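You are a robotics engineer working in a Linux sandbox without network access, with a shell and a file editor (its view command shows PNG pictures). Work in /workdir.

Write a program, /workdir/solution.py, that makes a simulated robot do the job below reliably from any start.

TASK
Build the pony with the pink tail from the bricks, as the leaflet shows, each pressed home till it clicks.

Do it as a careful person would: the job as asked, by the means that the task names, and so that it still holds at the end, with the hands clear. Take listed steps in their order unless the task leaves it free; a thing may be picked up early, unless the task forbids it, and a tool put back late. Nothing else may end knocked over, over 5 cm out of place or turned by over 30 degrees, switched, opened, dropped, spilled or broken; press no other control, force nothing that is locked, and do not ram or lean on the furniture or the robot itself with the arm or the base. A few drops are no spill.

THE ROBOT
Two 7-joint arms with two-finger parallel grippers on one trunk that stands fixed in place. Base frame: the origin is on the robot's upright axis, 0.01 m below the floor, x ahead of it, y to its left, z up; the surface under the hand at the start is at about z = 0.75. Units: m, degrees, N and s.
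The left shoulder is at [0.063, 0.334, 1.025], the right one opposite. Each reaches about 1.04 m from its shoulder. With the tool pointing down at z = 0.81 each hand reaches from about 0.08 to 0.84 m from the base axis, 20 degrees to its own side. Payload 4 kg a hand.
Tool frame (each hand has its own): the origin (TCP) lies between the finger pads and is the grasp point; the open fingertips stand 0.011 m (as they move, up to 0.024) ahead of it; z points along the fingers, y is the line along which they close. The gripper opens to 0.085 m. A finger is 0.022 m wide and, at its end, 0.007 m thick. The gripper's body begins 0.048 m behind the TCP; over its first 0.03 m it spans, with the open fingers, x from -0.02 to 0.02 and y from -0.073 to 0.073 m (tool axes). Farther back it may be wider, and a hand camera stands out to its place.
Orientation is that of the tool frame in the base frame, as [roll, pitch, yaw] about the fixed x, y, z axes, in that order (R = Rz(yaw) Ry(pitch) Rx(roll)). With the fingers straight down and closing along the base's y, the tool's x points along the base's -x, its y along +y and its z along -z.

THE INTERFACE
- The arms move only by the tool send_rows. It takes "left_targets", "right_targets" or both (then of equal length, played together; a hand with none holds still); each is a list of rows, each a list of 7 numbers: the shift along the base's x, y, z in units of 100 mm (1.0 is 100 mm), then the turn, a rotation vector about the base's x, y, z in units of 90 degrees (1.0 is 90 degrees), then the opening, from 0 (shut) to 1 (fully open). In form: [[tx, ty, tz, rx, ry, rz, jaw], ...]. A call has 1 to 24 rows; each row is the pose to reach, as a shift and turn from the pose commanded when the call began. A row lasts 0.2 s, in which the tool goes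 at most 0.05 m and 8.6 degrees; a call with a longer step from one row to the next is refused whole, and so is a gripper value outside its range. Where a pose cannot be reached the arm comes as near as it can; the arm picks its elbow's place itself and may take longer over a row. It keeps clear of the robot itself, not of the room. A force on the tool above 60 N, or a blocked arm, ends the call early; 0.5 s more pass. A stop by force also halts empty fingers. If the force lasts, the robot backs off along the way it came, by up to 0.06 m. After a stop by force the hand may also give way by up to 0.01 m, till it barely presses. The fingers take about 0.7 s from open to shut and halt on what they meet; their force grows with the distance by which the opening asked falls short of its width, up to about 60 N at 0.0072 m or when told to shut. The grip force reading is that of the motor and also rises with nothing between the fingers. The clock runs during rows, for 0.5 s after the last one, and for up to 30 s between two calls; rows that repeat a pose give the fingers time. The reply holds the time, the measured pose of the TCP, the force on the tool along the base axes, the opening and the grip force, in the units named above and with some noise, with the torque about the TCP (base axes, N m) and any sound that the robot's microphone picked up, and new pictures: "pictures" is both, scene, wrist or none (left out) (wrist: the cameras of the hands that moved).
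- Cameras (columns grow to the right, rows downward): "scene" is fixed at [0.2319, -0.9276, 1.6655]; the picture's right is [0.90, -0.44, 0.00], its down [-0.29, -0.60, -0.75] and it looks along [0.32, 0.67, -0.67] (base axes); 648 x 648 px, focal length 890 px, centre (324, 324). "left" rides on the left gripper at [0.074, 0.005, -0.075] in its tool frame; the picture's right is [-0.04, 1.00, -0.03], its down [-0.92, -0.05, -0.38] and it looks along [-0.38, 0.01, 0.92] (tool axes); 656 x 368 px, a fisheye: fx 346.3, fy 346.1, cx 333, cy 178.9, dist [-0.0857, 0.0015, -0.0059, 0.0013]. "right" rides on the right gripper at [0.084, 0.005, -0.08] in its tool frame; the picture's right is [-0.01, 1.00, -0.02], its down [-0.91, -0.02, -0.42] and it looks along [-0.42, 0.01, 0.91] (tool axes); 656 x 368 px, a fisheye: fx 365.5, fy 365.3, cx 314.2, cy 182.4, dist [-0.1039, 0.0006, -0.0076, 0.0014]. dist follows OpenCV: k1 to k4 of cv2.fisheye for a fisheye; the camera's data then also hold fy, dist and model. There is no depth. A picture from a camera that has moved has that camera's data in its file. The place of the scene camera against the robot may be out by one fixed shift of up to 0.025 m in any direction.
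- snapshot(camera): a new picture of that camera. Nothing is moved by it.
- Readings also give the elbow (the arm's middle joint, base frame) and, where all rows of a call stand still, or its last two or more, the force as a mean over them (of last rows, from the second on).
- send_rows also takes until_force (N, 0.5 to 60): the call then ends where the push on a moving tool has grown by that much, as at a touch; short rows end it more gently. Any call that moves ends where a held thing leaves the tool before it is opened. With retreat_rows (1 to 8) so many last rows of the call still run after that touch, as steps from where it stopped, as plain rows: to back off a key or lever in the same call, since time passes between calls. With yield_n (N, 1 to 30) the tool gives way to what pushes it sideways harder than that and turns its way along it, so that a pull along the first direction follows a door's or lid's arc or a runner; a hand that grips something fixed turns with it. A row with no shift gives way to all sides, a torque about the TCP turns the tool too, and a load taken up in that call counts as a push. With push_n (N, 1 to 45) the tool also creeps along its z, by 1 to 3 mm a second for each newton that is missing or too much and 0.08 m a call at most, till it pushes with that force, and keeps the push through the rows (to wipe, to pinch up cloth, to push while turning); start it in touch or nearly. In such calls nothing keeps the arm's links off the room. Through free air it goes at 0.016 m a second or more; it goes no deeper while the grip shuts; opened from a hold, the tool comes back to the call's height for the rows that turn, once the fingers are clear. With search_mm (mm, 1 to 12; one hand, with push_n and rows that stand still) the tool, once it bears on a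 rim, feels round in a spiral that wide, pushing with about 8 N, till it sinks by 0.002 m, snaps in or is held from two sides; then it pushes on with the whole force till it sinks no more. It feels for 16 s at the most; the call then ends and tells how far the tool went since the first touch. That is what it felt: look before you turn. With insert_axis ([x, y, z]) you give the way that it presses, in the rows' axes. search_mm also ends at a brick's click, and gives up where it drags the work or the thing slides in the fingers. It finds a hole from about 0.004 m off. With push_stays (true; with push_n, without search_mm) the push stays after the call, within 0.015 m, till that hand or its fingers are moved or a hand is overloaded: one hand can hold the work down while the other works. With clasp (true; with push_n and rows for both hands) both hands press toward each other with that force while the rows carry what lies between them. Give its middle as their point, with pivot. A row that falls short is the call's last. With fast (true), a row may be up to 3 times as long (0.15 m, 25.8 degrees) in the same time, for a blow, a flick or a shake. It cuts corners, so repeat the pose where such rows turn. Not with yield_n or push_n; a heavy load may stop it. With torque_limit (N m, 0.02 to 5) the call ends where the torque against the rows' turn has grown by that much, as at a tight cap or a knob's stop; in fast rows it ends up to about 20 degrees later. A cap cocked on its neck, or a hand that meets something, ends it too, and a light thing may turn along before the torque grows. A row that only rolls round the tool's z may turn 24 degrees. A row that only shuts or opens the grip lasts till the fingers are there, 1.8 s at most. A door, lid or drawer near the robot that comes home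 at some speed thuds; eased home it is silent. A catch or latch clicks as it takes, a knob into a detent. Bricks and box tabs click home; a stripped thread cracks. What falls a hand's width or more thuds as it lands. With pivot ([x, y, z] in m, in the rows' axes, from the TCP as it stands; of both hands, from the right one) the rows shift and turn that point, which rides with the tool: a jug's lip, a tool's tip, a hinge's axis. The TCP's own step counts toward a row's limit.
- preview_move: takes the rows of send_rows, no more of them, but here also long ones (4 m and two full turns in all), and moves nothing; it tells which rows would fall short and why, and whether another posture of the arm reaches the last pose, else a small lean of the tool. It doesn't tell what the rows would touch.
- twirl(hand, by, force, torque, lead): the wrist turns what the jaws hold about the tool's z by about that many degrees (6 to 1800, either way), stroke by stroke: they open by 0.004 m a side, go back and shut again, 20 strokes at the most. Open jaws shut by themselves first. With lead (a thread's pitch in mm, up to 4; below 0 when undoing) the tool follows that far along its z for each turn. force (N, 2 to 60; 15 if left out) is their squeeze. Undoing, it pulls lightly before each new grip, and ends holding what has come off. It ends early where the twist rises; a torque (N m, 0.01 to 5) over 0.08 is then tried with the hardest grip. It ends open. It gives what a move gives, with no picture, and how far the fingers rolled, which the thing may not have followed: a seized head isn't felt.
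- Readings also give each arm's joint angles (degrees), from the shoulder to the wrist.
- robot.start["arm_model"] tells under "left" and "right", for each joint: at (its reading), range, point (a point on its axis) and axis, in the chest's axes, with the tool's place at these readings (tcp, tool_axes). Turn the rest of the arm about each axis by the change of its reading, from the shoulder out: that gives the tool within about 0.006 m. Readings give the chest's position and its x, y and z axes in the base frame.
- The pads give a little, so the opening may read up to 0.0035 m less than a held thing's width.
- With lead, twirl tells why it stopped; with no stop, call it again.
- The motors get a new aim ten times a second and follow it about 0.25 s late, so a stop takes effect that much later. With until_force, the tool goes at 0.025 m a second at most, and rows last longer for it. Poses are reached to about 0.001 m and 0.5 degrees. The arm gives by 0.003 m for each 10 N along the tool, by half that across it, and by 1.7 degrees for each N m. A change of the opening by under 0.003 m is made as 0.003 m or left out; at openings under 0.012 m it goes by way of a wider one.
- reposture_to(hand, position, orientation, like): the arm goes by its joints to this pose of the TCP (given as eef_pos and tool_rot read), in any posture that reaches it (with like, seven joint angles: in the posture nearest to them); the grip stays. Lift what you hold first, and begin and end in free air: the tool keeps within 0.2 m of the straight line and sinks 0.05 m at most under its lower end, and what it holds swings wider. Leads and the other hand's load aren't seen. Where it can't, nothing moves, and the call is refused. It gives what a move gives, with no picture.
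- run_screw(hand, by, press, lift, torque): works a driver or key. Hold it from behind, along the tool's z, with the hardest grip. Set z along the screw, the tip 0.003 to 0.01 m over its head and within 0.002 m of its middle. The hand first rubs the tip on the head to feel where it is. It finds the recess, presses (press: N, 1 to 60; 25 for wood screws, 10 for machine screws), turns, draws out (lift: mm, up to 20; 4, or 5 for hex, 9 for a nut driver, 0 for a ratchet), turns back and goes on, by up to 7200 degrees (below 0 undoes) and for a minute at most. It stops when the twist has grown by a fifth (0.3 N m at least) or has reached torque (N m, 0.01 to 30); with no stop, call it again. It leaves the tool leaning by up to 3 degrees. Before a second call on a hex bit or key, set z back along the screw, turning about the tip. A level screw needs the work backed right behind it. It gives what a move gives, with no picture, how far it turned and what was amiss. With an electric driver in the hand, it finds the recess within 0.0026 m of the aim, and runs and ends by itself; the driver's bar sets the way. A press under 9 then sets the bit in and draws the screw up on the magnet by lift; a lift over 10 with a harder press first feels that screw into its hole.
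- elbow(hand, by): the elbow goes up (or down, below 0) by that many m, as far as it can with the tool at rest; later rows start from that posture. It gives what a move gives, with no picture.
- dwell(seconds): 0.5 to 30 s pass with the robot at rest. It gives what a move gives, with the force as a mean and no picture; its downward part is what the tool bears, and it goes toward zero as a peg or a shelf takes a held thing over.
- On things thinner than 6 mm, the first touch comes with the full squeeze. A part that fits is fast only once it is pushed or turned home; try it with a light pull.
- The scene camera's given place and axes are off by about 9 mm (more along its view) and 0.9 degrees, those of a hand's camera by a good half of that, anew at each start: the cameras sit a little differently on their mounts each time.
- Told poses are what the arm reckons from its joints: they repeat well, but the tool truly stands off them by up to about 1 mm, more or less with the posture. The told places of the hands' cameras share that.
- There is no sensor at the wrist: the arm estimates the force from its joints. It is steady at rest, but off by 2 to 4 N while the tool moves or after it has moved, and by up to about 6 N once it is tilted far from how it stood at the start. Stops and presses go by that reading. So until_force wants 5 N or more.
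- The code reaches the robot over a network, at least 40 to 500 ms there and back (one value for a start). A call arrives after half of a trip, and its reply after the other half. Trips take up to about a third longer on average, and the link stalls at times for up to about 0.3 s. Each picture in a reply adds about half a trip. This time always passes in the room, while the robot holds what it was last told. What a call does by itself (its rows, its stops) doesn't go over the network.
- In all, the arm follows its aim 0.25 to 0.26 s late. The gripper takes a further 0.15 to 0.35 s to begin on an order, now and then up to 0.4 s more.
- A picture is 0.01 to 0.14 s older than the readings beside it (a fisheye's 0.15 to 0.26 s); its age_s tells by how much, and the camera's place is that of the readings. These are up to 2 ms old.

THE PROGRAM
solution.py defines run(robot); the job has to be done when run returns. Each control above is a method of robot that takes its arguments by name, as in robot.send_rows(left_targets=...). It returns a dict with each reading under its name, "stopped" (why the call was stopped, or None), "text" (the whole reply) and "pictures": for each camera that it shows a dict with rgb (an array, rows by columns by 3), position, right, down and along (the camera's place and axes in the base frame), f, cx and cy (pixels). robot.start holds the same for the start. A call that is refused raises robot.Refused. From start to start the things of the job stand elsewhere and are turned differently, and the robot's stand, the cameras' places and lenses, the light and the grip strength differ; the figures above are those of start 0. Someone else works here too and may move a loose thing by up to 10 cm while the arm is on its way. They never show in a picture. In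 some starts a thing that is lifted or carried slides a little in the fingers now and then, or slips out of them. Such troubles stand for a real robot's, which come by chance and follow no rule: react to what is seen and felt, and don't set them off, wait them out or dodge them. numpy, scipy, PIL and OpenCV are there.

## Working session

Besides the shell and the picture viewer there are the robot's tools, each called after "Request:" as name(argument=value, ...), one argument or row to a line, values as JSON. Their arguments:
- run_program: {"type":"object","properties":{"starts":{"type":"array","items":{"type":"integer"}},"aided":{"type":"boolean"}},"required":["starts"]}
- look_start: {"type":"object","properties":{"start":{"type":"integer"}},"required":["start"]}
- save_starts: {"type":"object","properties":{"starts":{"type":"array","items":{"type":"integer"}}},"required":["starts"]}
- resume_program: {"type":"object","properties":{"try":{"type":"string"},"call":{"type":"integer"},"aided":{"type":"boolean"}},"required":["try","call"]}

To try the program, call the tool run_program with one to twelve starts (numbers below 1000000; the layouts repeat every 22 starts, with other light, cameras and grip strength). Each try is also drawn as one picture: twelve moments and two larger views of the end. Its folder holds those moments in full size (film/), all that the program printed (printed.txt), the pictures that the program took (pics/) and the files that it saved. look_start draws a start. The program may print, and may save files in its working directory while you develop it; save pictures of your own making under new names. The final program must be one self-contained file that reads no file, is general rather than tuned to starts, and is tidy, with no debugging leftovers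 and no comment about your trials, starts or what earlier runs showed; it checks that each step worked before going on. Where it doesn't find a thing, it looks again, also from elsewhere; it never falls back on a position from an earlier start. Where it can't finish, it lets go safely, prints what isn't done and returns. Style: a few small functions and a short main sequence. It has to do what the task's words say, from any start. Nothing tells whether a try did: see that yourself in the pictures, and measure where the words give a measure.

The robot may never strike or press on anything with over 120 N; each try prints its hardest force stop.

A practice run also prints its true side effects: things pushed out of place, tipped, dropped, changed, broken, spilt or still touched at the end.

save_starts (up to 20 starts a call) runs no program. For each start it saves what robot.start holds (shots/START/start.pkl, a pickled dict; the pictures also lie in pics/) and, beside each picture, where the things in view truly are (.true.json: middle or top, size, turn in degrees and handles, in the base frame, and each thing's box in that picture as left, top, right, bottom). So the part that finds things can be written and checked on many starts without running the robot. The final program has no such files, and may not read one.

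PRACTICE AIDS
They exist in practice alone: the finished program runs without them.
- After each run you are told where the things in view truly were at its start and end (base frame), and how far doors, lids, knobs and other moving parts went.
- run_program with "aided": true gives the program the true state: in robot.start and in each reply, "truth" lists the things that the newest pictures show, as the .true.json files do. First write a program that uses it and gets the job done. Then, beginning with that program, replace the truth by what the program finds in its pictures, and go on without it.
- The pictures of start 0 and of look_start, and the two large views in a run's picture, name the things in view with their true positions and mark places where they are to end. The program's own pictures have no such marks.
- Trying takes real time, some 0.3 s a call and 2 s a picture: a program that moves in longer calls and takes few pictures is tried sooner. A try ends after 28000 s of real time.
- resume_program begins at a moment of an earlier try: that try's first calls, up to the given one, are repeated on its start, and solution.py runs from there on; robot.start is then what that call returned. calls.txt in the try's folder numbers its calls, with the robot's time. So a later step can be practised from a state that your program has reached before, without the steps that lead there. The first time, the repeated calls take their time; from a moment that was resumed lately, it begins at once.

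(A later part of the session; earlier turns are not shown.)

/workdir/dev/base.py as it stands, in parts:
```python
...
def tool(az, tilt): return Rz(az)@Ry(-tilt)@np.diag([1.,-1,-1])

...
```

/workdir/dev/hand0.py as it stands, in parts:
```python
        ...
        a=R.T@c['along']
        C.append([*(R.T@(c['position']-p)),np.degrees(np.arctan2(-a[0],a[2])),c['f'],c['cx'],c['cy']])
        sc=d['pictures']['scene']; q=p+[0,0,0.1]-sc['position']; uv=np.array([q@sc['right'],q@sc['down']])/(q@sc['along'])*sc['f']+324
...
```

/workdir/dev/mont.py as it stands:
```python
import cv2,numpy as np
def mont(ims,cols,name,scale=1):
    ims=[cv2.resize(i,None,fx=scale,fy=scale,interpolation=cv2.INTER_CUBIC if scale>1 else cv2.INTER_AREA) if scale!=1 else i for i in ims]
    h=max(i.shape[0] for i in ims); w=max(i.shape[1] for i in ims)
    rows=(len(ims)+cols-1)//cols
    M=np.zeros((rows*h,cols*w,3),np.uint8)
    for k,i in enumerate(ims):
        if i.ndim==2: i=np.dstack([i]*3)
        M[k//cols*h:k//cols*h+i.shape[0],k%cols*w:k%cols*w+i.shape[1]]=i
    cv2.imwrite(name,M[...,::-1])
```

```bash
cd /workdir && d=$(ls -d runs/*start33 | tail -1); cat $d/printed.txt | sed "s/'stopped': None, //; s/  */ /g" | cut -c1-700
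```

```text
rep left [0.5002 0.4498 1. ] err None None F [-0.4 1.1 -0.3] M [-0.16, 0.02, -0.21] w 0.0851 0.1 {'clock': 7.0}
[-37.0, 10.8, -19.2, 108.8, -5.4, 40.3, 22.1]
rep right [ 0.4996 -0.4497 0.9997] err None None F [1. 0.8 0.4] M [-0.01, 0.03, -0.15] w 0.0851 0.1 {'clock': 14.1}
[-37.4, 10.9, -20.0, 108.6, -4.7, 40.5, 21.6]
cal left [0.69 0.11 0.82] -90 [-16.9, 69.7, -48.1, 61.9, 5.3, 54.3, 84.0] [0.4341, 0.451, 1.175] 11.0
cal left [0.62 0.11 0.82] -45 [-28.3, 66.6, -54.1, 117.2, -5.6, -26.7, 66.5] [0.3941, 0.5189, 1.1969] 3.0
cal left [0.66 0.06 0.82] -35 [28.4, 49.6, 11.2, 75.1, -17.9, 42.5, 24.9] [0.345, 0.1821, 1.296] 3.1
cal left [0.63 0.04 0.88] 0 [58.4, 43.1, 38.4, 92.7, -19.8, 25.7, -18.3] [0.2182, 0.0859, 1.329] 2.5
cal left [0.61 0.01 0.82] 20 [84.8, 71.3, 64.6, 93.4, -27.9, 22.3, -54.1] [0.1049, -0.0682, 1.154] 1.8
close left [0.54 0.21 0.83] -23 [7.4, 31.9, -1.1, 130.9, 25.6, -18.7, -12.1] [0.2811, 0.3069, 1.382] 1.6
close left [0.78 0.26 0.83] -2 [6.0, 49.5, -1.3, 83.8, 17.3, 12.1, -20.4] [0.3791, 0.3021, 1.2979] 2.9
close left [0.59 0.21 0.83] 17 [49.6, 41.4, 36.2, 115.8, 2.0, 2.0, -45.2] [0.2468, 0.1199, 1.338] 2.7
close left [0.74 0.18 0.83] 31 [43.4, 56.6, 36.9, 77.8, -2.2, 31.4, -56.1] [0.3211, 0.0921, 1.253] 1.7
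PREVIEW {'every row is in reach': '', 'truth': [{'name': 'green base plate', 'centre': [0.689, 0.039, 0.75], 'size': [0.16, 0.096, 0.011], 'yaw': -55.0, 'tilt': 0, 'foot_top_z': [0.745, 0.755]}, {'name': 'purple two-by-two brick', 'centre': [0.762, -0.324, 0.757], 'size': [0.032, 0.032, 0.023], 'yaw': 85.0, 'tilt': 0, 'foot_top_z': [0.745, 0.768]}, {'name': 'purple two-by-two brick', 'centre': [0.575, 0.197, 0.757], 'size': [0.032, 0.032, 0.023], 'yaw': 67.0, 'tilt': 0, 'foot_top_z': [0.745, 0.768]}, {'name': 'pink round brick', 'centre': [0.826, 0.255, 0.757], 'size': [0.032, 0.032, 0.023], 'yaw': 88.0, 'tilt': 0, 'foot_top_z': [0.745, 0.768]}, {'name': 'white two-by-two brick', 'centre': [
PREVIEW {'every row is in reach': '', 'truth': [{'name': 'green base plate', 'centre': [0.689, 0.039, 0.75], 'size': [0.16, 0.096, 0.011], 'yaw': -55.0, 'tilt': 0, 'foot_top_z': [0.745, 0.755]}, {'name': 'purple two-by-two brick', 'centre': [0.762, -0.324, 0.757], 'size': [0.032, 0.032, 0.023], 'yaw': 85.0, 'tilt': 0, 'foot_top_z': [0.745, 0.768]}, {'name': 'purple two-by-two brick', 'centre': [0.575, 0.197, 0.757], 'size': [0.032, 0.032, 0.023], 'yaw': 67.0, 'tilt': 0, 'foot_top_z': [0.745, 0.768]}, {'name': 'pink round brick', 'centre': [0.826, 0.255, 0.757], 'size': [0.032, 0.032, 0.023], 'yaw': 88.0, 'tilt': 0, 'foot_top_z': [0.745, 0.768]}, {'name': 'white two-by-two brick', 'centre': [
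cal right [ 0.69 -0.03 0.82] 90 [-9.2, 71.1, -49.0, 59.0, 7.3, 51.7, 77.4] [0.4498, -0.401, 1.166] 34.3
cal right [ 0.62 -0.03 0.82] 45 [-13.7, 62.9, -47.8, 114.3, -5.8, -31.2, 55.6] [0.4199, -0.4261, 1.2211] 2.3
cal right [0.66 0.02 0.82] 35 [35.9, 53.8, 13.6, 66.0, -16.7, 46.9, 15.6] [0.3389, -0.1349, 1.2722] 2.3
cal right [0.63 0.04 0.88] 0 [62.5, 48.5, 38.9, 81.1, -16.9, 34.1, -28.5] [0.2129, -0.051, 1.3009] 2.0
cal right [0.61 0.07 0.82] -20 [84.9, 74.7, 64.3, 78.0, -19.0, 35.3, -67.3] [0.1051, 0.075, 1.1309] 2.3
close right [ 0.7 -0.17 0.83] 13 [14.5, 43.2, 0.2, 99.3, 11.8, 2.5, -12.7] [0.3401, -0.2629, 1.3321] 2.5
close right [ 0.54 -0.22 0.83] 29 [-7.6, 33.5, -14.8, 129.0, 27.7, -14.7, -2.5] [0.288, -0.366, 1.3769] 2.6
close right [ 0.65 -0.11 0.83] 11 [31.8, 41.8, 12.6, 104.2, -1.2, 0.5, -12.5] [0.3019, -0.187, 1.3382] 2.5
close right [ 0.55 -0.15 0.83] 24 [16.3, 33.4, -1.8, 126.2, 10.7, -14.5, -5.1] [0.284, -0.27, 1.3761] 2.2
 
```

```bash
cd /workdir
python3 -c "
import pickle,sys; sys.path.insert(0,'dev')
from mont import *
ims=[]
for s,ks in ((13,(0,2,6)),(12,(1,4,6)),(8,(2,5,9))):
    P,T=pickle.load(open(f'data/{s}.pkl','rb'))
    P=[p for p in P if p['tag'] in('survey','leaf')]
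    ims+=[P[k]['rgb'] for k in ks]
mont(ims,3,'v/a.png')
"
```

```text
(no output)
```

View /workdir/v/a.png

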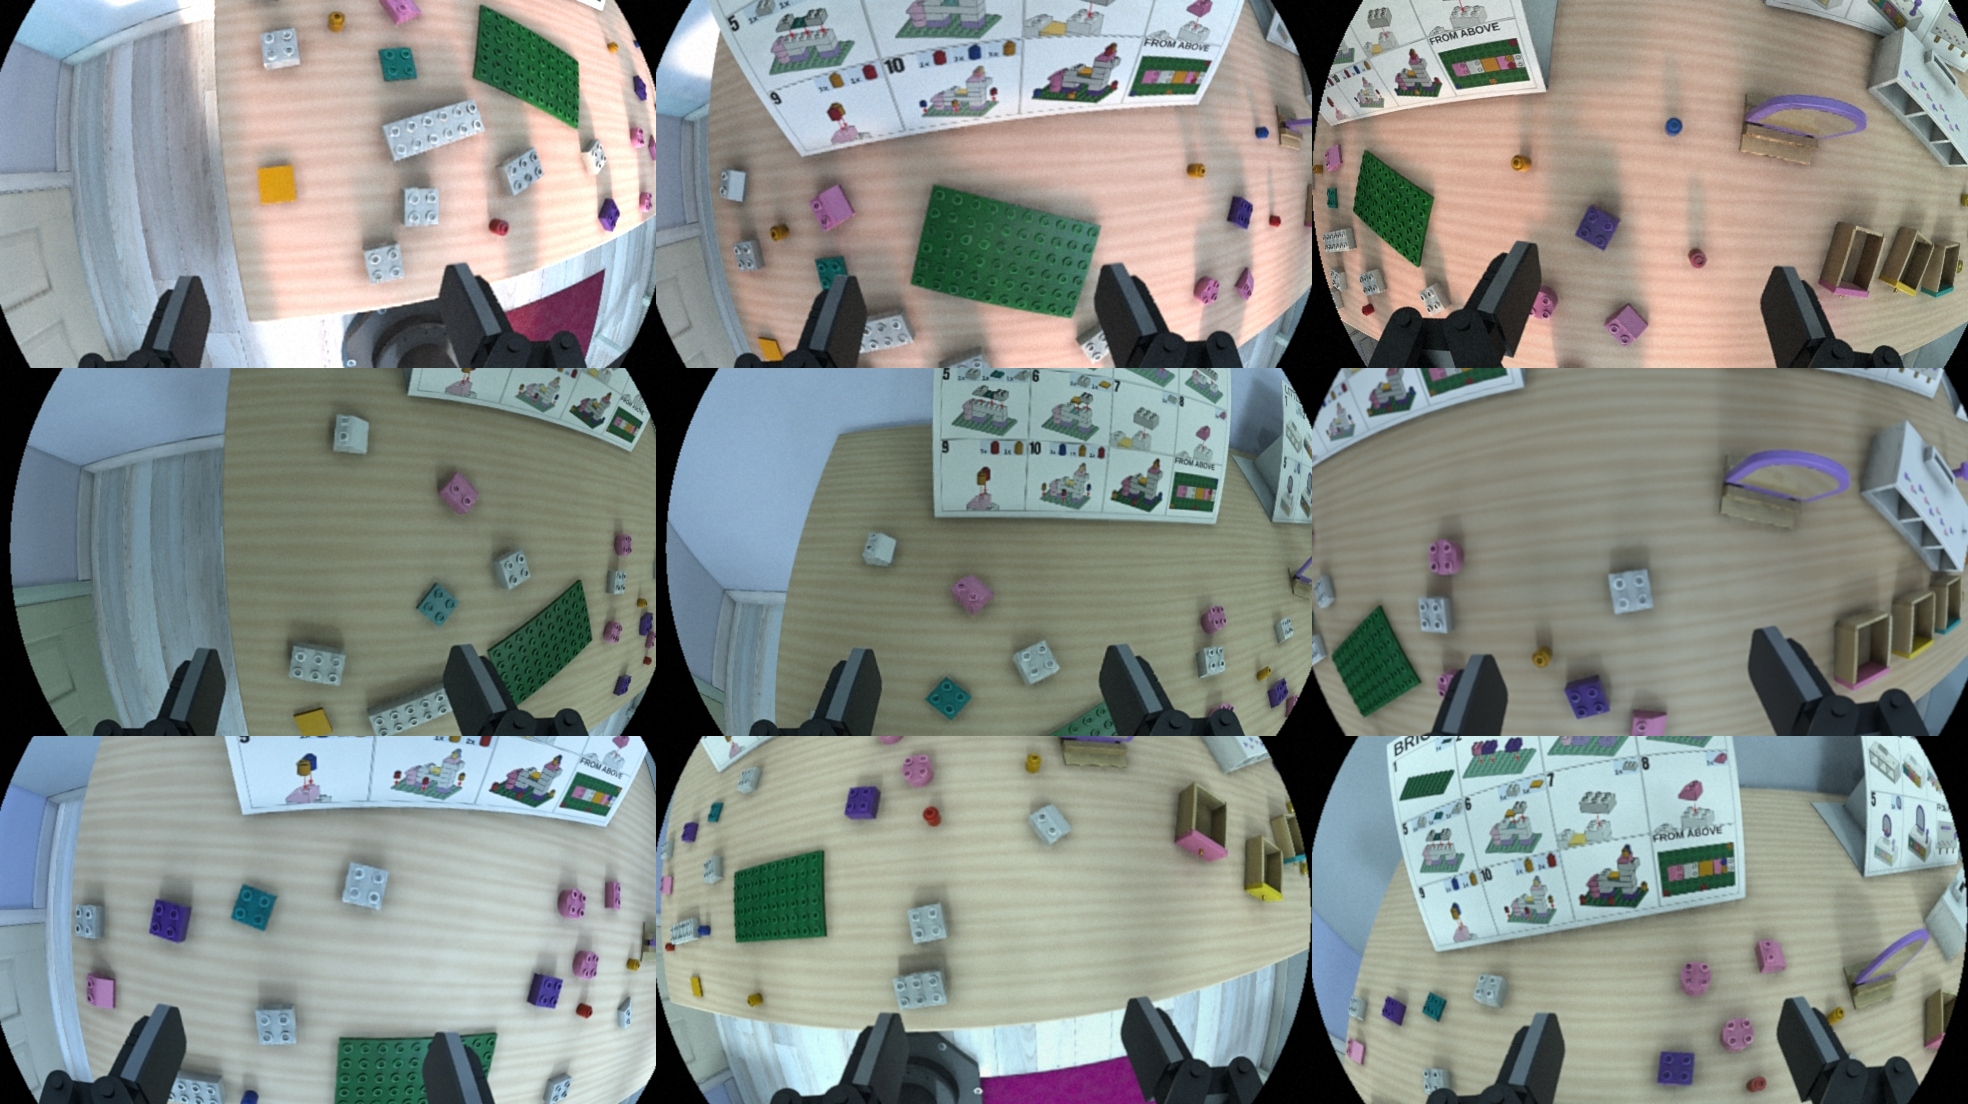

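```bash
cd /workdir
cat > dev/p1.py <<'EOF'
"""Builds the brick pony on the green base plate, step by step as its leaflet shows.

Poses are 4 x 4 matrices in the robot's base frame. A piece's origin is the middle of its underside.
"""
from dataclasses import dataclass
from functools import lru_cache
from itertools import permutations, product

import cv2
import numpy as np
from scipy.optimize import least_squares
from scipy.spatial.transform import Rotation

# ---------------------------------------------------------------- the kit

PITCH, BRICK, PLATE = 0.016, 0.0192, 0.0064
STUD_HEIGHT, STUD_RADIUS, DOT_RADIUS = 0.0042, 0.0048, 0.0029
UP = np.array([0.0, 0.0, 1.0])


@dataclass(frozen=True)
class Shape:
    name: str
    cols: int
    rows: int
    height: float
    period: int  # degrees after which it looks the same again; 0 if it always does
    round: bool = False

    @property
    def half(self):
        return np.array([self.cols * PITCH - 0.0003, self.rows * PITCH - 0.0003, self.height]) / 2

    @property
    def studs(self):
        cols = {"tile": [], "slope": [1]}.get(self.name, range(self.cols))
        return [np.array([i - (self.cols - 1) / 2, j - (self.rows - 1) / 2, 0]) * PITCH
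                for i in cols for j in range(self.rows)]


BASE = Shape("base plate", 10, 6, PLATE, 180)
SQUARE = Shape("2x2 brick", 2, 2, BRICK, 90)
HEAD = Shape("2x3 brick", 3, 2, BRICK, 180)
BEAM = Shape("2x6 brick", 6, 2, BRICK, 180)
ROUND = Shape("round brick", 2, 2, BRICK, 90, round=True)
SLOPE = Shape("slope", 2, 2, BRICK, 360)
FLAT = Shape("plate", 2, 2, PLATE, 90)
TILE = Shape("tile", 2, 2, PLATE, 90)
PEG = Shape("1x1 round brick", 1, 1, BRICK, 0, round=True)

# Colour, shape, then the middle's column and row on the base and the level in plate heights.
# Columns run from tail to head, rows from the leaflet's lower side to its upper one.
PONY = [
    ("pink", ROUND, 1.5, 2.5, 0), ("purple", SQUARE, 3.5, 2.5, 0), ("purple", SQUARE, 7.5, 2.5, 0),
    ("pink", ROUND, 1.5, 2.5, 3), ("white", SQUARE, 3.5, 2.5, 3), ("white", SQUARE, 7.5, 2.5, 3),
    ("pink", SLOPE, 1.5, 2.5, 6), ("white", BEAM, 5.5, 2.5, 6),
    ("teal", FLAT, 5.5, 2.5, 9), ("white", SLOPE, 3.5, 2.5, 9), ("white", SQUARE, 7.5, 2.5, 9),
    ("yellow", TILE, 5.5, 2.5, 10), ("white", SQUARE, 7.5, 2.5, 12),
    ("white", HEAD, 8, 2.5, 15),
    ("pink", SLOPE, 7.5, 2.5, 18),
]
# The two ears and the three flowers; which colour goes where is read from the leaflet.
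PEG_PLACES = [(8, 3, 21), (8, 2, 21), (9, 5, 0), (5, 0, 0), (0, 0, 0)]
PEG_COLOURS = ("red", "red", "yellow", "yellow", "blue")
KIT = [part[:2] for part in PONY] + [(colour, PEG) for colour in PEG_COLOURS]


# ---------------------------------------------------------------- geometry

def pose(at=(0, 0, 0), yaw=0.0, pitch=0.0, roll=0.0):
    matrix = np.eye(4)
    matrix[:3, :3] = Rotation.from_euler("xyz", [roll, pitch, yaw], degrees=True).as_matrix()
    matrix[:3, 3] = at
    return matrix


def small_move(values):
    """The pose for a shift and a rotation vector."""
    matrix = pose(values[:3])
    matrix[:3, :3] = Rotation.from_rotvec(values[3:6]).as_matrix()
    return matrix


def shifted(matrix, by):
    return pose(by) @ matrix


def apply(matrix, points):
    return np.asarray(points) @ matrix[:3, :3].T + matrix[:3, 3]


def unit(vectors):
    return vectors / (np.linalg.norm(vectors, axis=-1, keepdims=True) + 1e-12)


def wrap(angle, period=360):
    return (angle + period / 2) % period - period / 2


def yaw_of(matrix):
    return np.degrees(np.arctan2(matrix[1, 0], matrix[0, 0]))


def turn_between(start, end):
    return Rotation.from_matrix(end[:3, :3] @ start[:3, :3].T).as_rotvec(degrees=True)


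def distance(a, b):
    return np.linalg.norm(a[:3, 3] - b[:3, 3])


# ---------------------------------------------------------------- edge models of the pieces

CREASE, RIM, DOT = range(3)  # a sharp edge, a round side's outline, the dark dot on a stud


def line_edge(a, b, normal, other, kind=CREASE):
    """Samples of an edge: place, tangent, the normals of both faces, kind and length."""
    length = np.linalg.norm(b - a)
    count = max(1, round(length / 0.002))
    return [[*(a + (b - a) * (i + 0.5) / count), *unit(b - a), *normal, *other, kind, length / count]
            for i in range(count)]


def circle(count):
    angles = np.arange(count) * 2 * np.pi / count
    return np.column_stack([np.cos(angles), np.sin(angles), np.zeros(count)])


def circle_edge(centre, radius, normal, kind=CREASE):
    count = max(12, round(radius / 0.00032))
    return [[*(centre + radius * out), -out[1], out[0], 0, *normal, *(normal if kind == DOT else out),
             kind, 2 * np.pi * radius / count] for out in circle(count)]


def cylinder_edges(foot, radius, height):
    samples = circle_edge(foot + height * UP, radius, UP)
    ring = circle(72 if radius > STUD_RADIUS else 24)
    for i in range(0, len(ring), 2):
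        start = foot + radius * ring[i]
        samples += line_edge(start, start + height * UP, ring[i - 1], ring[i + 1], RIM)
    return samples


def block_edges(shape):
    (x, y, _), top = shape.half, shape.height
    left = [(0, top), (-x, 0.0034)] if shape is SLOPE else [(-x, top)]
    corners = np.array([(u, 0, z) for u, z in [(-x, 0), (x, 0), (x, top), *left]])
    side = np.array([0.0, 1.0, 0.0])
    normals = unit(np.cross(side, np.roll(corners, -1, axis=0) - corners))
    samples = []
    for i, corner in enumerate(corners):
        samples += line_edge(corner - y * side, corner + y * side, normals[i - 1], normals[i])
        for out in (side, -side):
            samples += line_edge(corners[i - 1] + y * out, corner + y * out, normals[i - 1], out)
    return samples


@lru_cache(maxsize=None)
def edge_model(shape):
    if shape.round:
        radius = shape.half[0]
        samples = cylinder_edges(0 * UP, radius, shape.height) + circle_edge(0 * UP, radius, -UP)
    else:
        samples = block_edges(shape)
    for stud in shape.studs:
        foot = stud + shape.height * UP
        samples += circle_edge(foot + STUD_HEIGHT * UP, DOT_RADIUS, UP, DOT)
        samples += cylinder_edges(foot, STUD_RADIUS, STUD_HEIGHT)
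    return np.array(samples)


def visible_edges(shape, place, eye):
    """Points, tangents, lengths, and masks for dots and for stud sides, of the edges seen from eye."""
    model = edge_model(shape)
    sight = unit(apply(np.linalg.inv(place), eye) - model[:, :3])
    first, second = (np.sum(sight * model[:, i:i + 3], axis=1) > 0 for i in (6, 9))
    dot, stud = model[:, 12] == DOT, model[:, 2] > shape.height + 1e-6
    seen = np.where(model[:, 12] == RIM, first ^ second, first | second)
    seen &= ~stud | (sight[:, 2] > np.where(dot, 0.35, -0.2))
    model = model[seen]
    return apply(place, model[:, :3]), model[:, 3:6] @ place[:3, :3].T, model[:, 13], dot[seen], (stud & ~dot)[seen]


# ---------------------------------------------------------------- seeing

class View:
    """A hand camera's picture; mount corrects the camera's told place."""

    def __init__(self, picture, mount):
        self.rgb = picture["rgb"]
        self.log = cv2.GaussianBlur(np.log(self.rgb.astype(np.float32) + 12), (0, 0), 0.6)
        self.focal = np.array([picture["f"], picture["fy"]])
        self.centre = np.array([picture["cx"], picture["cy"]])
        self.lens = [*picture["dist"][::-1], 1]
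        self.told = np.eye(4)
        self.told[:3] = np.column_stack([picture[key] for key in ("right", "down", "along", "position")])
        self.pose = self.told @ mount

    @property
    def eye(self):
        return self.pose[:3, 3]

    def project(self, points):
        local = (points - self.eye) @ self.pose[:3, :3]
        radius = np.hypot(local[..., 0], local[..., 1]) + 1e-12
        angle = np.minimum(np.arctan2(radius, local[..., 2]), 1.3)
        scale = angle * np.polyval(self.lens, angle ** 2) / radius
        return local[..., :2] * scale[..., None] * self.focal + self.centre

    def rays(self, pixels):
        flat = (np.asarray(pixels) - self.centre) / self.focal
        angles = np.linspace(0, 1.3, 300)
        angle = np.interp(np.linalg.norm(flat, axis=-1), angles * np.polyval(self.lens, angles ** 2), angles)
        local = np.concatenate([unit(flat) * np.sin(angle)[..., None], np.cos(angle)[..., None]], axis=-1)
        return local @ self.pose[:3, :3].T

    def on_level(self, pixels, z):
        rays = self.rays(pixels)
        return self.eye + rays * ((z - self.eye[2]) / np.minimum(rays[..., 2:], -0.01))

    def shows(self, points):
        pixels = self.project(points)
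        inside = np.all((pixels > 3) & (pixels < np.array(self.rgb.shape[1::-1]) - 4), axis=-1)
        return inside & (np.linalg.norm(pixels - self.centre, axis=-1) < 0.46 * self.rgb.shape[1])

    def sample(self, grid, image=None):
        """The picture's values at a two-dimensional array of points."""
        return cv2.remap(self.log if image is None else image, self.project(grid).astype(np.float32), None,
                         cv2.INTER_CUBIC, borderMode=cv2.BORDER_REPLICATE)

    def pixel_size(self, point):
        return np.linalg.norm(point - self.eye) / self.focal[0]


FAINT = 0.03  # change of log brightness per pixel below which an edge hardly counts
DOUBT = 0.2  # support that an edge needs to speak for a piece rather than against it


def level_grid(centre, count, step):
    offsets = (np.arange(count) - (count - 1) / 2) * step
    return centre + np.dstack([*np.meshgrid(offsets, offsets), np.zeros((count, count))])


def search(view, shape, guesses, reach):
    """The guess, shifted along the table by up to reach, whose edges run most like the picture's."""
    cell = 0.001
    centre = apply(guesses[0], shape.half[2] * UP)
    size, slack = int((np.linalg.norm(shape.half) + 0.016) / cell), int(reach / cell)
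    grid = level_grid(centre, 2 * (2 * (size + slack) + 1), cell / 2)
    dy, dx = np.gradient(view.sample(grid), cell / 2 / view.pixel_size(centre), axis=(0, 1))
    xx, yy, xy = (np.mean(a * b, axis=2) for a, b in ((dx, dx), (dy, dy), (dx, dy)))
    power = xx + yy + FAINT ** 2
    field = np.dstack([(xx - yy) / power, 2 * xy / power, np.full_like(xx, -0.1)]) * view.shows(grid)[..., None]
    field = cv2.resize(cv2.GaussianBlur(field.astype(np.float32), (0, 0), 1), None, fx=0.5, fy=0.5)
    results = []
    for guess in guesses:
        points, tangents, lengths, _, _ = visible_edges(shape, guess, view.eye)
        sight = points - view.eye
        flat = view.eye + sight * (centre[2] - view.eye[2]) / sight[:, 2:]
        x, y = np.clip(np.round((flat - centre)[:, :2] / cell).astype(int), -size, size).T + size
        nx, ny = unit(np.cross(sight, tangents)[:, :2]).T
        template = np.zeros((2 * size + 1, 2 * size + 1, 3), np.float32)
        np.add.at(template, (y, x), np.column_stack([nx * nx - ny * ny, 2 * nx * ny, nx ** 0]) * lengths[:, None])
        _, best, _, (x, y) = cv2.minMaxLoc(cv2.matchTemplate(field, template, cv2.TM_CCORR))
        results.append((best, shifted(guess, [(x - slack) * cell, (y - slack) * cell, 0])))
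    return max(results, key=lambda result: result[0])[1]


def edge_offsets(view, points, across, dots, reach):
    """How far from each point, along across, the picture has its edge, and how clear that is."""
    steps = np.linspace(-reach, reach, 18)
    step = steps[1] - steps[0]
    profile = np.exp(view.sample(points[:, None] + across[:, None] * steps[:, None]))
    slope = np.diff(profile, axis=1) / profile.mean(axis=(1, 2), keepdims=True) * view.pixel_size(points[0]) / step
    strength = np.sqrt(np.mean(np.where(dots[:, None, None], np.maximum(slope, 0), slope) ** 2, axis=2))
    inner = strength[:, 1:-1]
    peaks = inner * ((inner > strength[:, :-2]) & (inner >= strength[:, 2:]))
    best, each = np.argmax(peaks * np.exp(-np.linspace(-0.8, 0.8, 15) ** 2), axis=1), np.arange(len(points))
    before, at, after = (strength[each, best + i] for i in range(3))
    fraction = 0.5 * (after - before) / np.maximum(2 * at - before - after, 1e-6)
    clarity = peaks[each, best] ** 2
    return (best - 7 + np.clip(fraction, -1, 1)) * step, clarity / (clarity + FAINT ** 2)


ON_TABLE = (0.01, 0.01, 0.0002, 1e-5, 1e-5, 0.2)  # how far a pose may be off: shifts (m), then turns (rad)
ON_ANY_LEVEL = (0.01, 0.01, 0.01, 1e-5, 1e-5, 0.2)
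ANYHOW = (0.01, 0.01, 0.01, 0.1, 0.1, 0.2)


def refine(view, shape, place, play=ON_TABLE):
    """Pulls the shape's edges onto those of the picture."""
    moved, stiffness = np.zeros(6), np.array(play) ** -2.0
    pixel = view.pixel_size(place[:3, 3])
    for reach, noise in zip((2.2, 2.2, 1.8, 1.5, 1.2, 1.2), (0.8, 0.5, 0.3, 0.2, 0.15, 0.15)):
        reach, noise = max(reach / 1000, 2 * pixel), max(noise / 1000, 0.4 * pixel)
        points, tangents, _, dots, stud_sides = visible_edges(shape, place, view.eye)
        across = unit(np.cross(points - view.eye, tangents))
        offsets, clarity = edge_offsets(view, points, across, dots, reach)
        clarity *= view.shows(points) * np.where(stud_sides, 0.1, 1)
        pivot = apply(place, shape.half[2] * UP)
        effect = np.hstack([across, np.cross(points - pivot, across)])
        move = np.zeros(6)
        for _ in range(4):
            weighted = effect.T * clarity / (noise ** 2 + (effect @ move - offsets) ** 2) / 10
            move = np.linalg.solve(weighted @ effect + np.diag(stiffness), weighted @ offsets - stiffness * moved)
        moved += move
        place = pose(pivot) @ small_move(move) @ pose(-pivot) @ place
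    return place


def support(view, shape, place):
    """How well the picture shows the shape there: per length of edge (at most 1), and summed."""
    points, tangents, lengths, _, _ = visible_edges(shape, place, view.eye)
    across = unit(np.cross(points - view.eye, tangents))
    along = unit(np.cross(points - view.eye, across))
    probes = np.stack([across, -across, along, -along], axis=1) * view.pixel_size(place[:3, 3]) / 2
    values = view.sample(points[:, None] + probes)
    over, beside = (np.mean((values[:, i] - values[:, i + 1]) ** 2, axis=1) for i in (0, 2))
    votes = (over - beside) / (over + beside + FAINT ** 2)
    lengths = lengths * view.shows(points)
    return votes @ lengths / (lengths.sum() + 0.005), (votes - DOUBT) @ lengths


def tint(log_rgb):
    """Colour without brightness: log of red and of blue over green."""
    return log_rgb[..., ::2] - log_rgb[..., 1:2]


def outlines(mask, least):
    found = cv2.findContours(mask.astype(np.uint8), cv2.RETR_EXTERNAL, cv2.CHAIN_APPROX_NONE)[0]
    return sorted((c[:, 0] for c in found if cv2.contourArea(c) >= least), key=cv2.contourArea, reverse=True)


def green_mask(view):
    red, blue = np.moveaxis(tint(cv2.GaussianBlur(view.log, (0, 0), 1)), 2, 0)
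    return (red < -0.27) & (blue < -0.08)


def spot_base(view, table):
    """The base plate's pose if all of it shows, else None; table is the rough height of its foot."""
    for outline in outlines(green_mask(view), 3000):
        rim = view.on_level(outline, table + PLATE)
        (x, y), sides, yaw = cv2.minAreaRect(rim[:, :2].astype(np.float32))
        scale = 2 * BASE.half[:2].sum() / sum(sides)
        if not 0.75 < scale < 1.25:
            continue
        middle = view.eye + scale * ([x, y, table + PLATE] - view.eye) - PLATE * UP
        yaw = (yaw + 90 * (sides[0] < sides[1])) % 180 - 180
        place = search(view, BASE, [pose(middle, yaw + turn) for turn in (0, -1.5, 1.5)], 0.006)
        place = refine(view, BASE, refine(view, BASE, place, ON_ANY_LEVEL), ANYHOW)
        if support(view, BASE, place)[0] > 0.3:
            return place
    return None


def solve_mount(sightings):
    """From pairs of told camera pose and seen base pose: mount correction, base pose, worst misfit (m)."""
    def misfits(values):
        mount, base = small_move(values), pose(values[6:9], values[9])
        seen = [told @ mount @ np.linalg.inv(told) @ place for told, place in sightings]
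        return np.array([[*(place - base)[:3, 3], *turn_between(base, place) * 0.0015] for place in seen])

    def residuals(values):
        return np.concatenate([misfits(values).ravel() / 0.0002, values[:3] / 0.005, values[3:6] / 0.008])

    last = sightings[-1][1]
    values = least_squares(residuals, [0] * 6 + [*last[:3, 3], yaw_of(last)], x_scale="jac", loss="soft_l1").x
    return small_move(values), pose(values[6:9], values[9]), np.abs(misfits(values)).max()
EOF
cat > dev/t_cal.py <<'EOF'
import sys,pickle,time; sys.path.insert(0,'dev')
from p1 import *
out={}
for s in (0,2,5,7,8,10,12,13,15,18,19,33):
    P,T=pickle.load(open(f'data/{s}.pkl','rb'))
    for h in('left','right'):
        S=[];q=[];t=time.time()
        for p in P:
            if p['hand']==h and p['tag']=='cal':
                v=View(p,np.eye(4)); B=spot_base(v,0.745)
                q.append(None if B is None else round(support(v,BASE,B)[0],2).item())
                if B is not None: S.append((v.told,B))
        if len(S)<3: print(s,h,q); continue
        m,B,w=solve_mount(S); out[s,h]=(m,B)
        print(s,h,q,np.round(m[:3,3]*1000,1),np.round((B[:3,3]-[*T[0]['centre'][:2],T[0]['foot_top_z'][0]])*1000,1),round(yaw_of(B)-T[0]['yaw'],2),round(w*1000,2),round(time.time()-t,1))
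pickle.dump(out,open('data/cal.pkl','wb'))
EOF
python3 dev/t_cal.py
```

```text
0 left [0.69, 0.75, 0.75, 0.73, 0.75] [-0.2  5.  -1.3] [ 0.  -0.7  0.1] -0.07 0.31 0.8
0 right [0.78, 0.76, 0.72, 0.71, 0.75] [0.3 3.3 5. ] [-0.2 -0.5 -0.4] 0.12 0.31 0.7
2 left [0.68, 0.73, 0.74, 0.69, 0.69] [-5.2  3.7 -7.2] [ 0.3  0.1 -0.5] -0.07 0.92 0.7
2 right [0.78, 0.73, 0.73, 0.7, 0.75] [ 0.1  3.5 -4.3] [ 0.8 -0.1 -0.2] -0.34 0.6 0.7
5 left [0.75, 0.69, 0.78, 0.76, 0.76] [-17.6   4.2  -2.3] [ 66.8 -43.4 -11.5] 2.19 16.19 0.7
5 right [0.62, 0.65, 0.73, 0.69, 0.7] [ 0.1  1.2 -2.7] [ 67.9 -61.6  -0.3] 1.28 1.42 0.7
7 left [0.44, 0.41, 0.43, 0.43, 0.43] [ 3.  -2.5  1.5] [-5.3  2.8  4.8] -0.5 0.5 0.7
7 right [0.78, 0.75, 0.71, 0.73, 0.77] [-1.6  2.  -2.9] [ 0.1  0.4 -1.1] -0.01 0.63 0.7
8 left [0.72, 0.76, 0.76, 0.74, 0.76] [-2.8 -3.3  6.1] [-0.2  1.1 -1.4] 0.41 0.53 0.7
8 right [0.81, 0.75, 0.75, 0.69, 0.75] [-5.2 -4.6  1.5] [ 0.6  0.1 -0.3] 0.53 0.54 0.7
10 left [0.67, 0.72, 0.75, 0.73, 0.78] [ 0.6  1.6 -7.6] [ 0.6 -0.6  1.8] 0.25 0.81 0.7
10 right [0.81, 0.78, 0.77, 0.78, 0.78] [ 3.4 -2.1  6.6] [-0.1  0.2 -0.6] 0.48 0.65 0.7
12 left [0.67, 0.72, 0.74, 0.73, 0.76] [-8.4 -5.5 -4.3] [ 0.3  0.3 -0.3] 0.06 0.76 0.7
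12 right [0.8, 0.75, 0.76, 0.77, 0.76] [1.7 3.3 5.3] [ 0.4 -0.3 -0.2] -0.07 0.34 0.7
13 left [0.66, 0.73, 0.75, 0.68, 0.72] [ 0.6 -2.7 -6.6] [ 0.  -0.4  0.2] 0.46 0.63 0.7
13 right [0.75, 0.73, 0.72, 0.7, 0.74] [-3.1 -3.2 -2.7] [-0.3 -0.7 -0.1] 0.56 0.63 0.7
15 left [0.71, 0.77, 0.76, 0.75, 0.77] [-1.8 -0.1  4.6] [-0.8 -0.4 -1.3] 0.3 0.51 0.7
15 right [0.79, 0.78, 0.72, 0.7, 0.75] [-6.2 -4.3  4.1] [ 0.4 -0.8 -0.8] 0.26 0.39 0.7
18 left [0.67, 0.75, 0.76, 0.76, 0.78] [ 2.6 -3.2 -5. ] [-0.7 -0.5 -0.8] 0.27 0.41 0.7
18 right [0.79, 0.77, 0.75, 0.76, 0.77] [-2.3  5.4 -2.3] [-0.5  0.4 -0. ] 0.44 0.49 0.7
19 left [0.69, 0.77, 0.45, 0.75, 0.74] [ 3.1  4.1 -3.5] [0.7 0.7 0.3] -0.13 8.08 0.7
19 right [0.72, 0.68, 0.71, 0.63, 0.69] [1.1 6.  8. ] [-0.3  0.9 -0. ] 0.39 0.77 0.8
33 left [0.69, 0.74, 0.75, 0.76, 0.78] [-5.9 -1.2 -1. ] [-0.4  0.1 -0.9] -0.31 1.28 0.7
33 right [0.81, 0.78, 0.77, 0.79, 0.77] [0.8 1.3 4.3] [-0.3  0.6  0.4] -0.1 0.41 0.7
```

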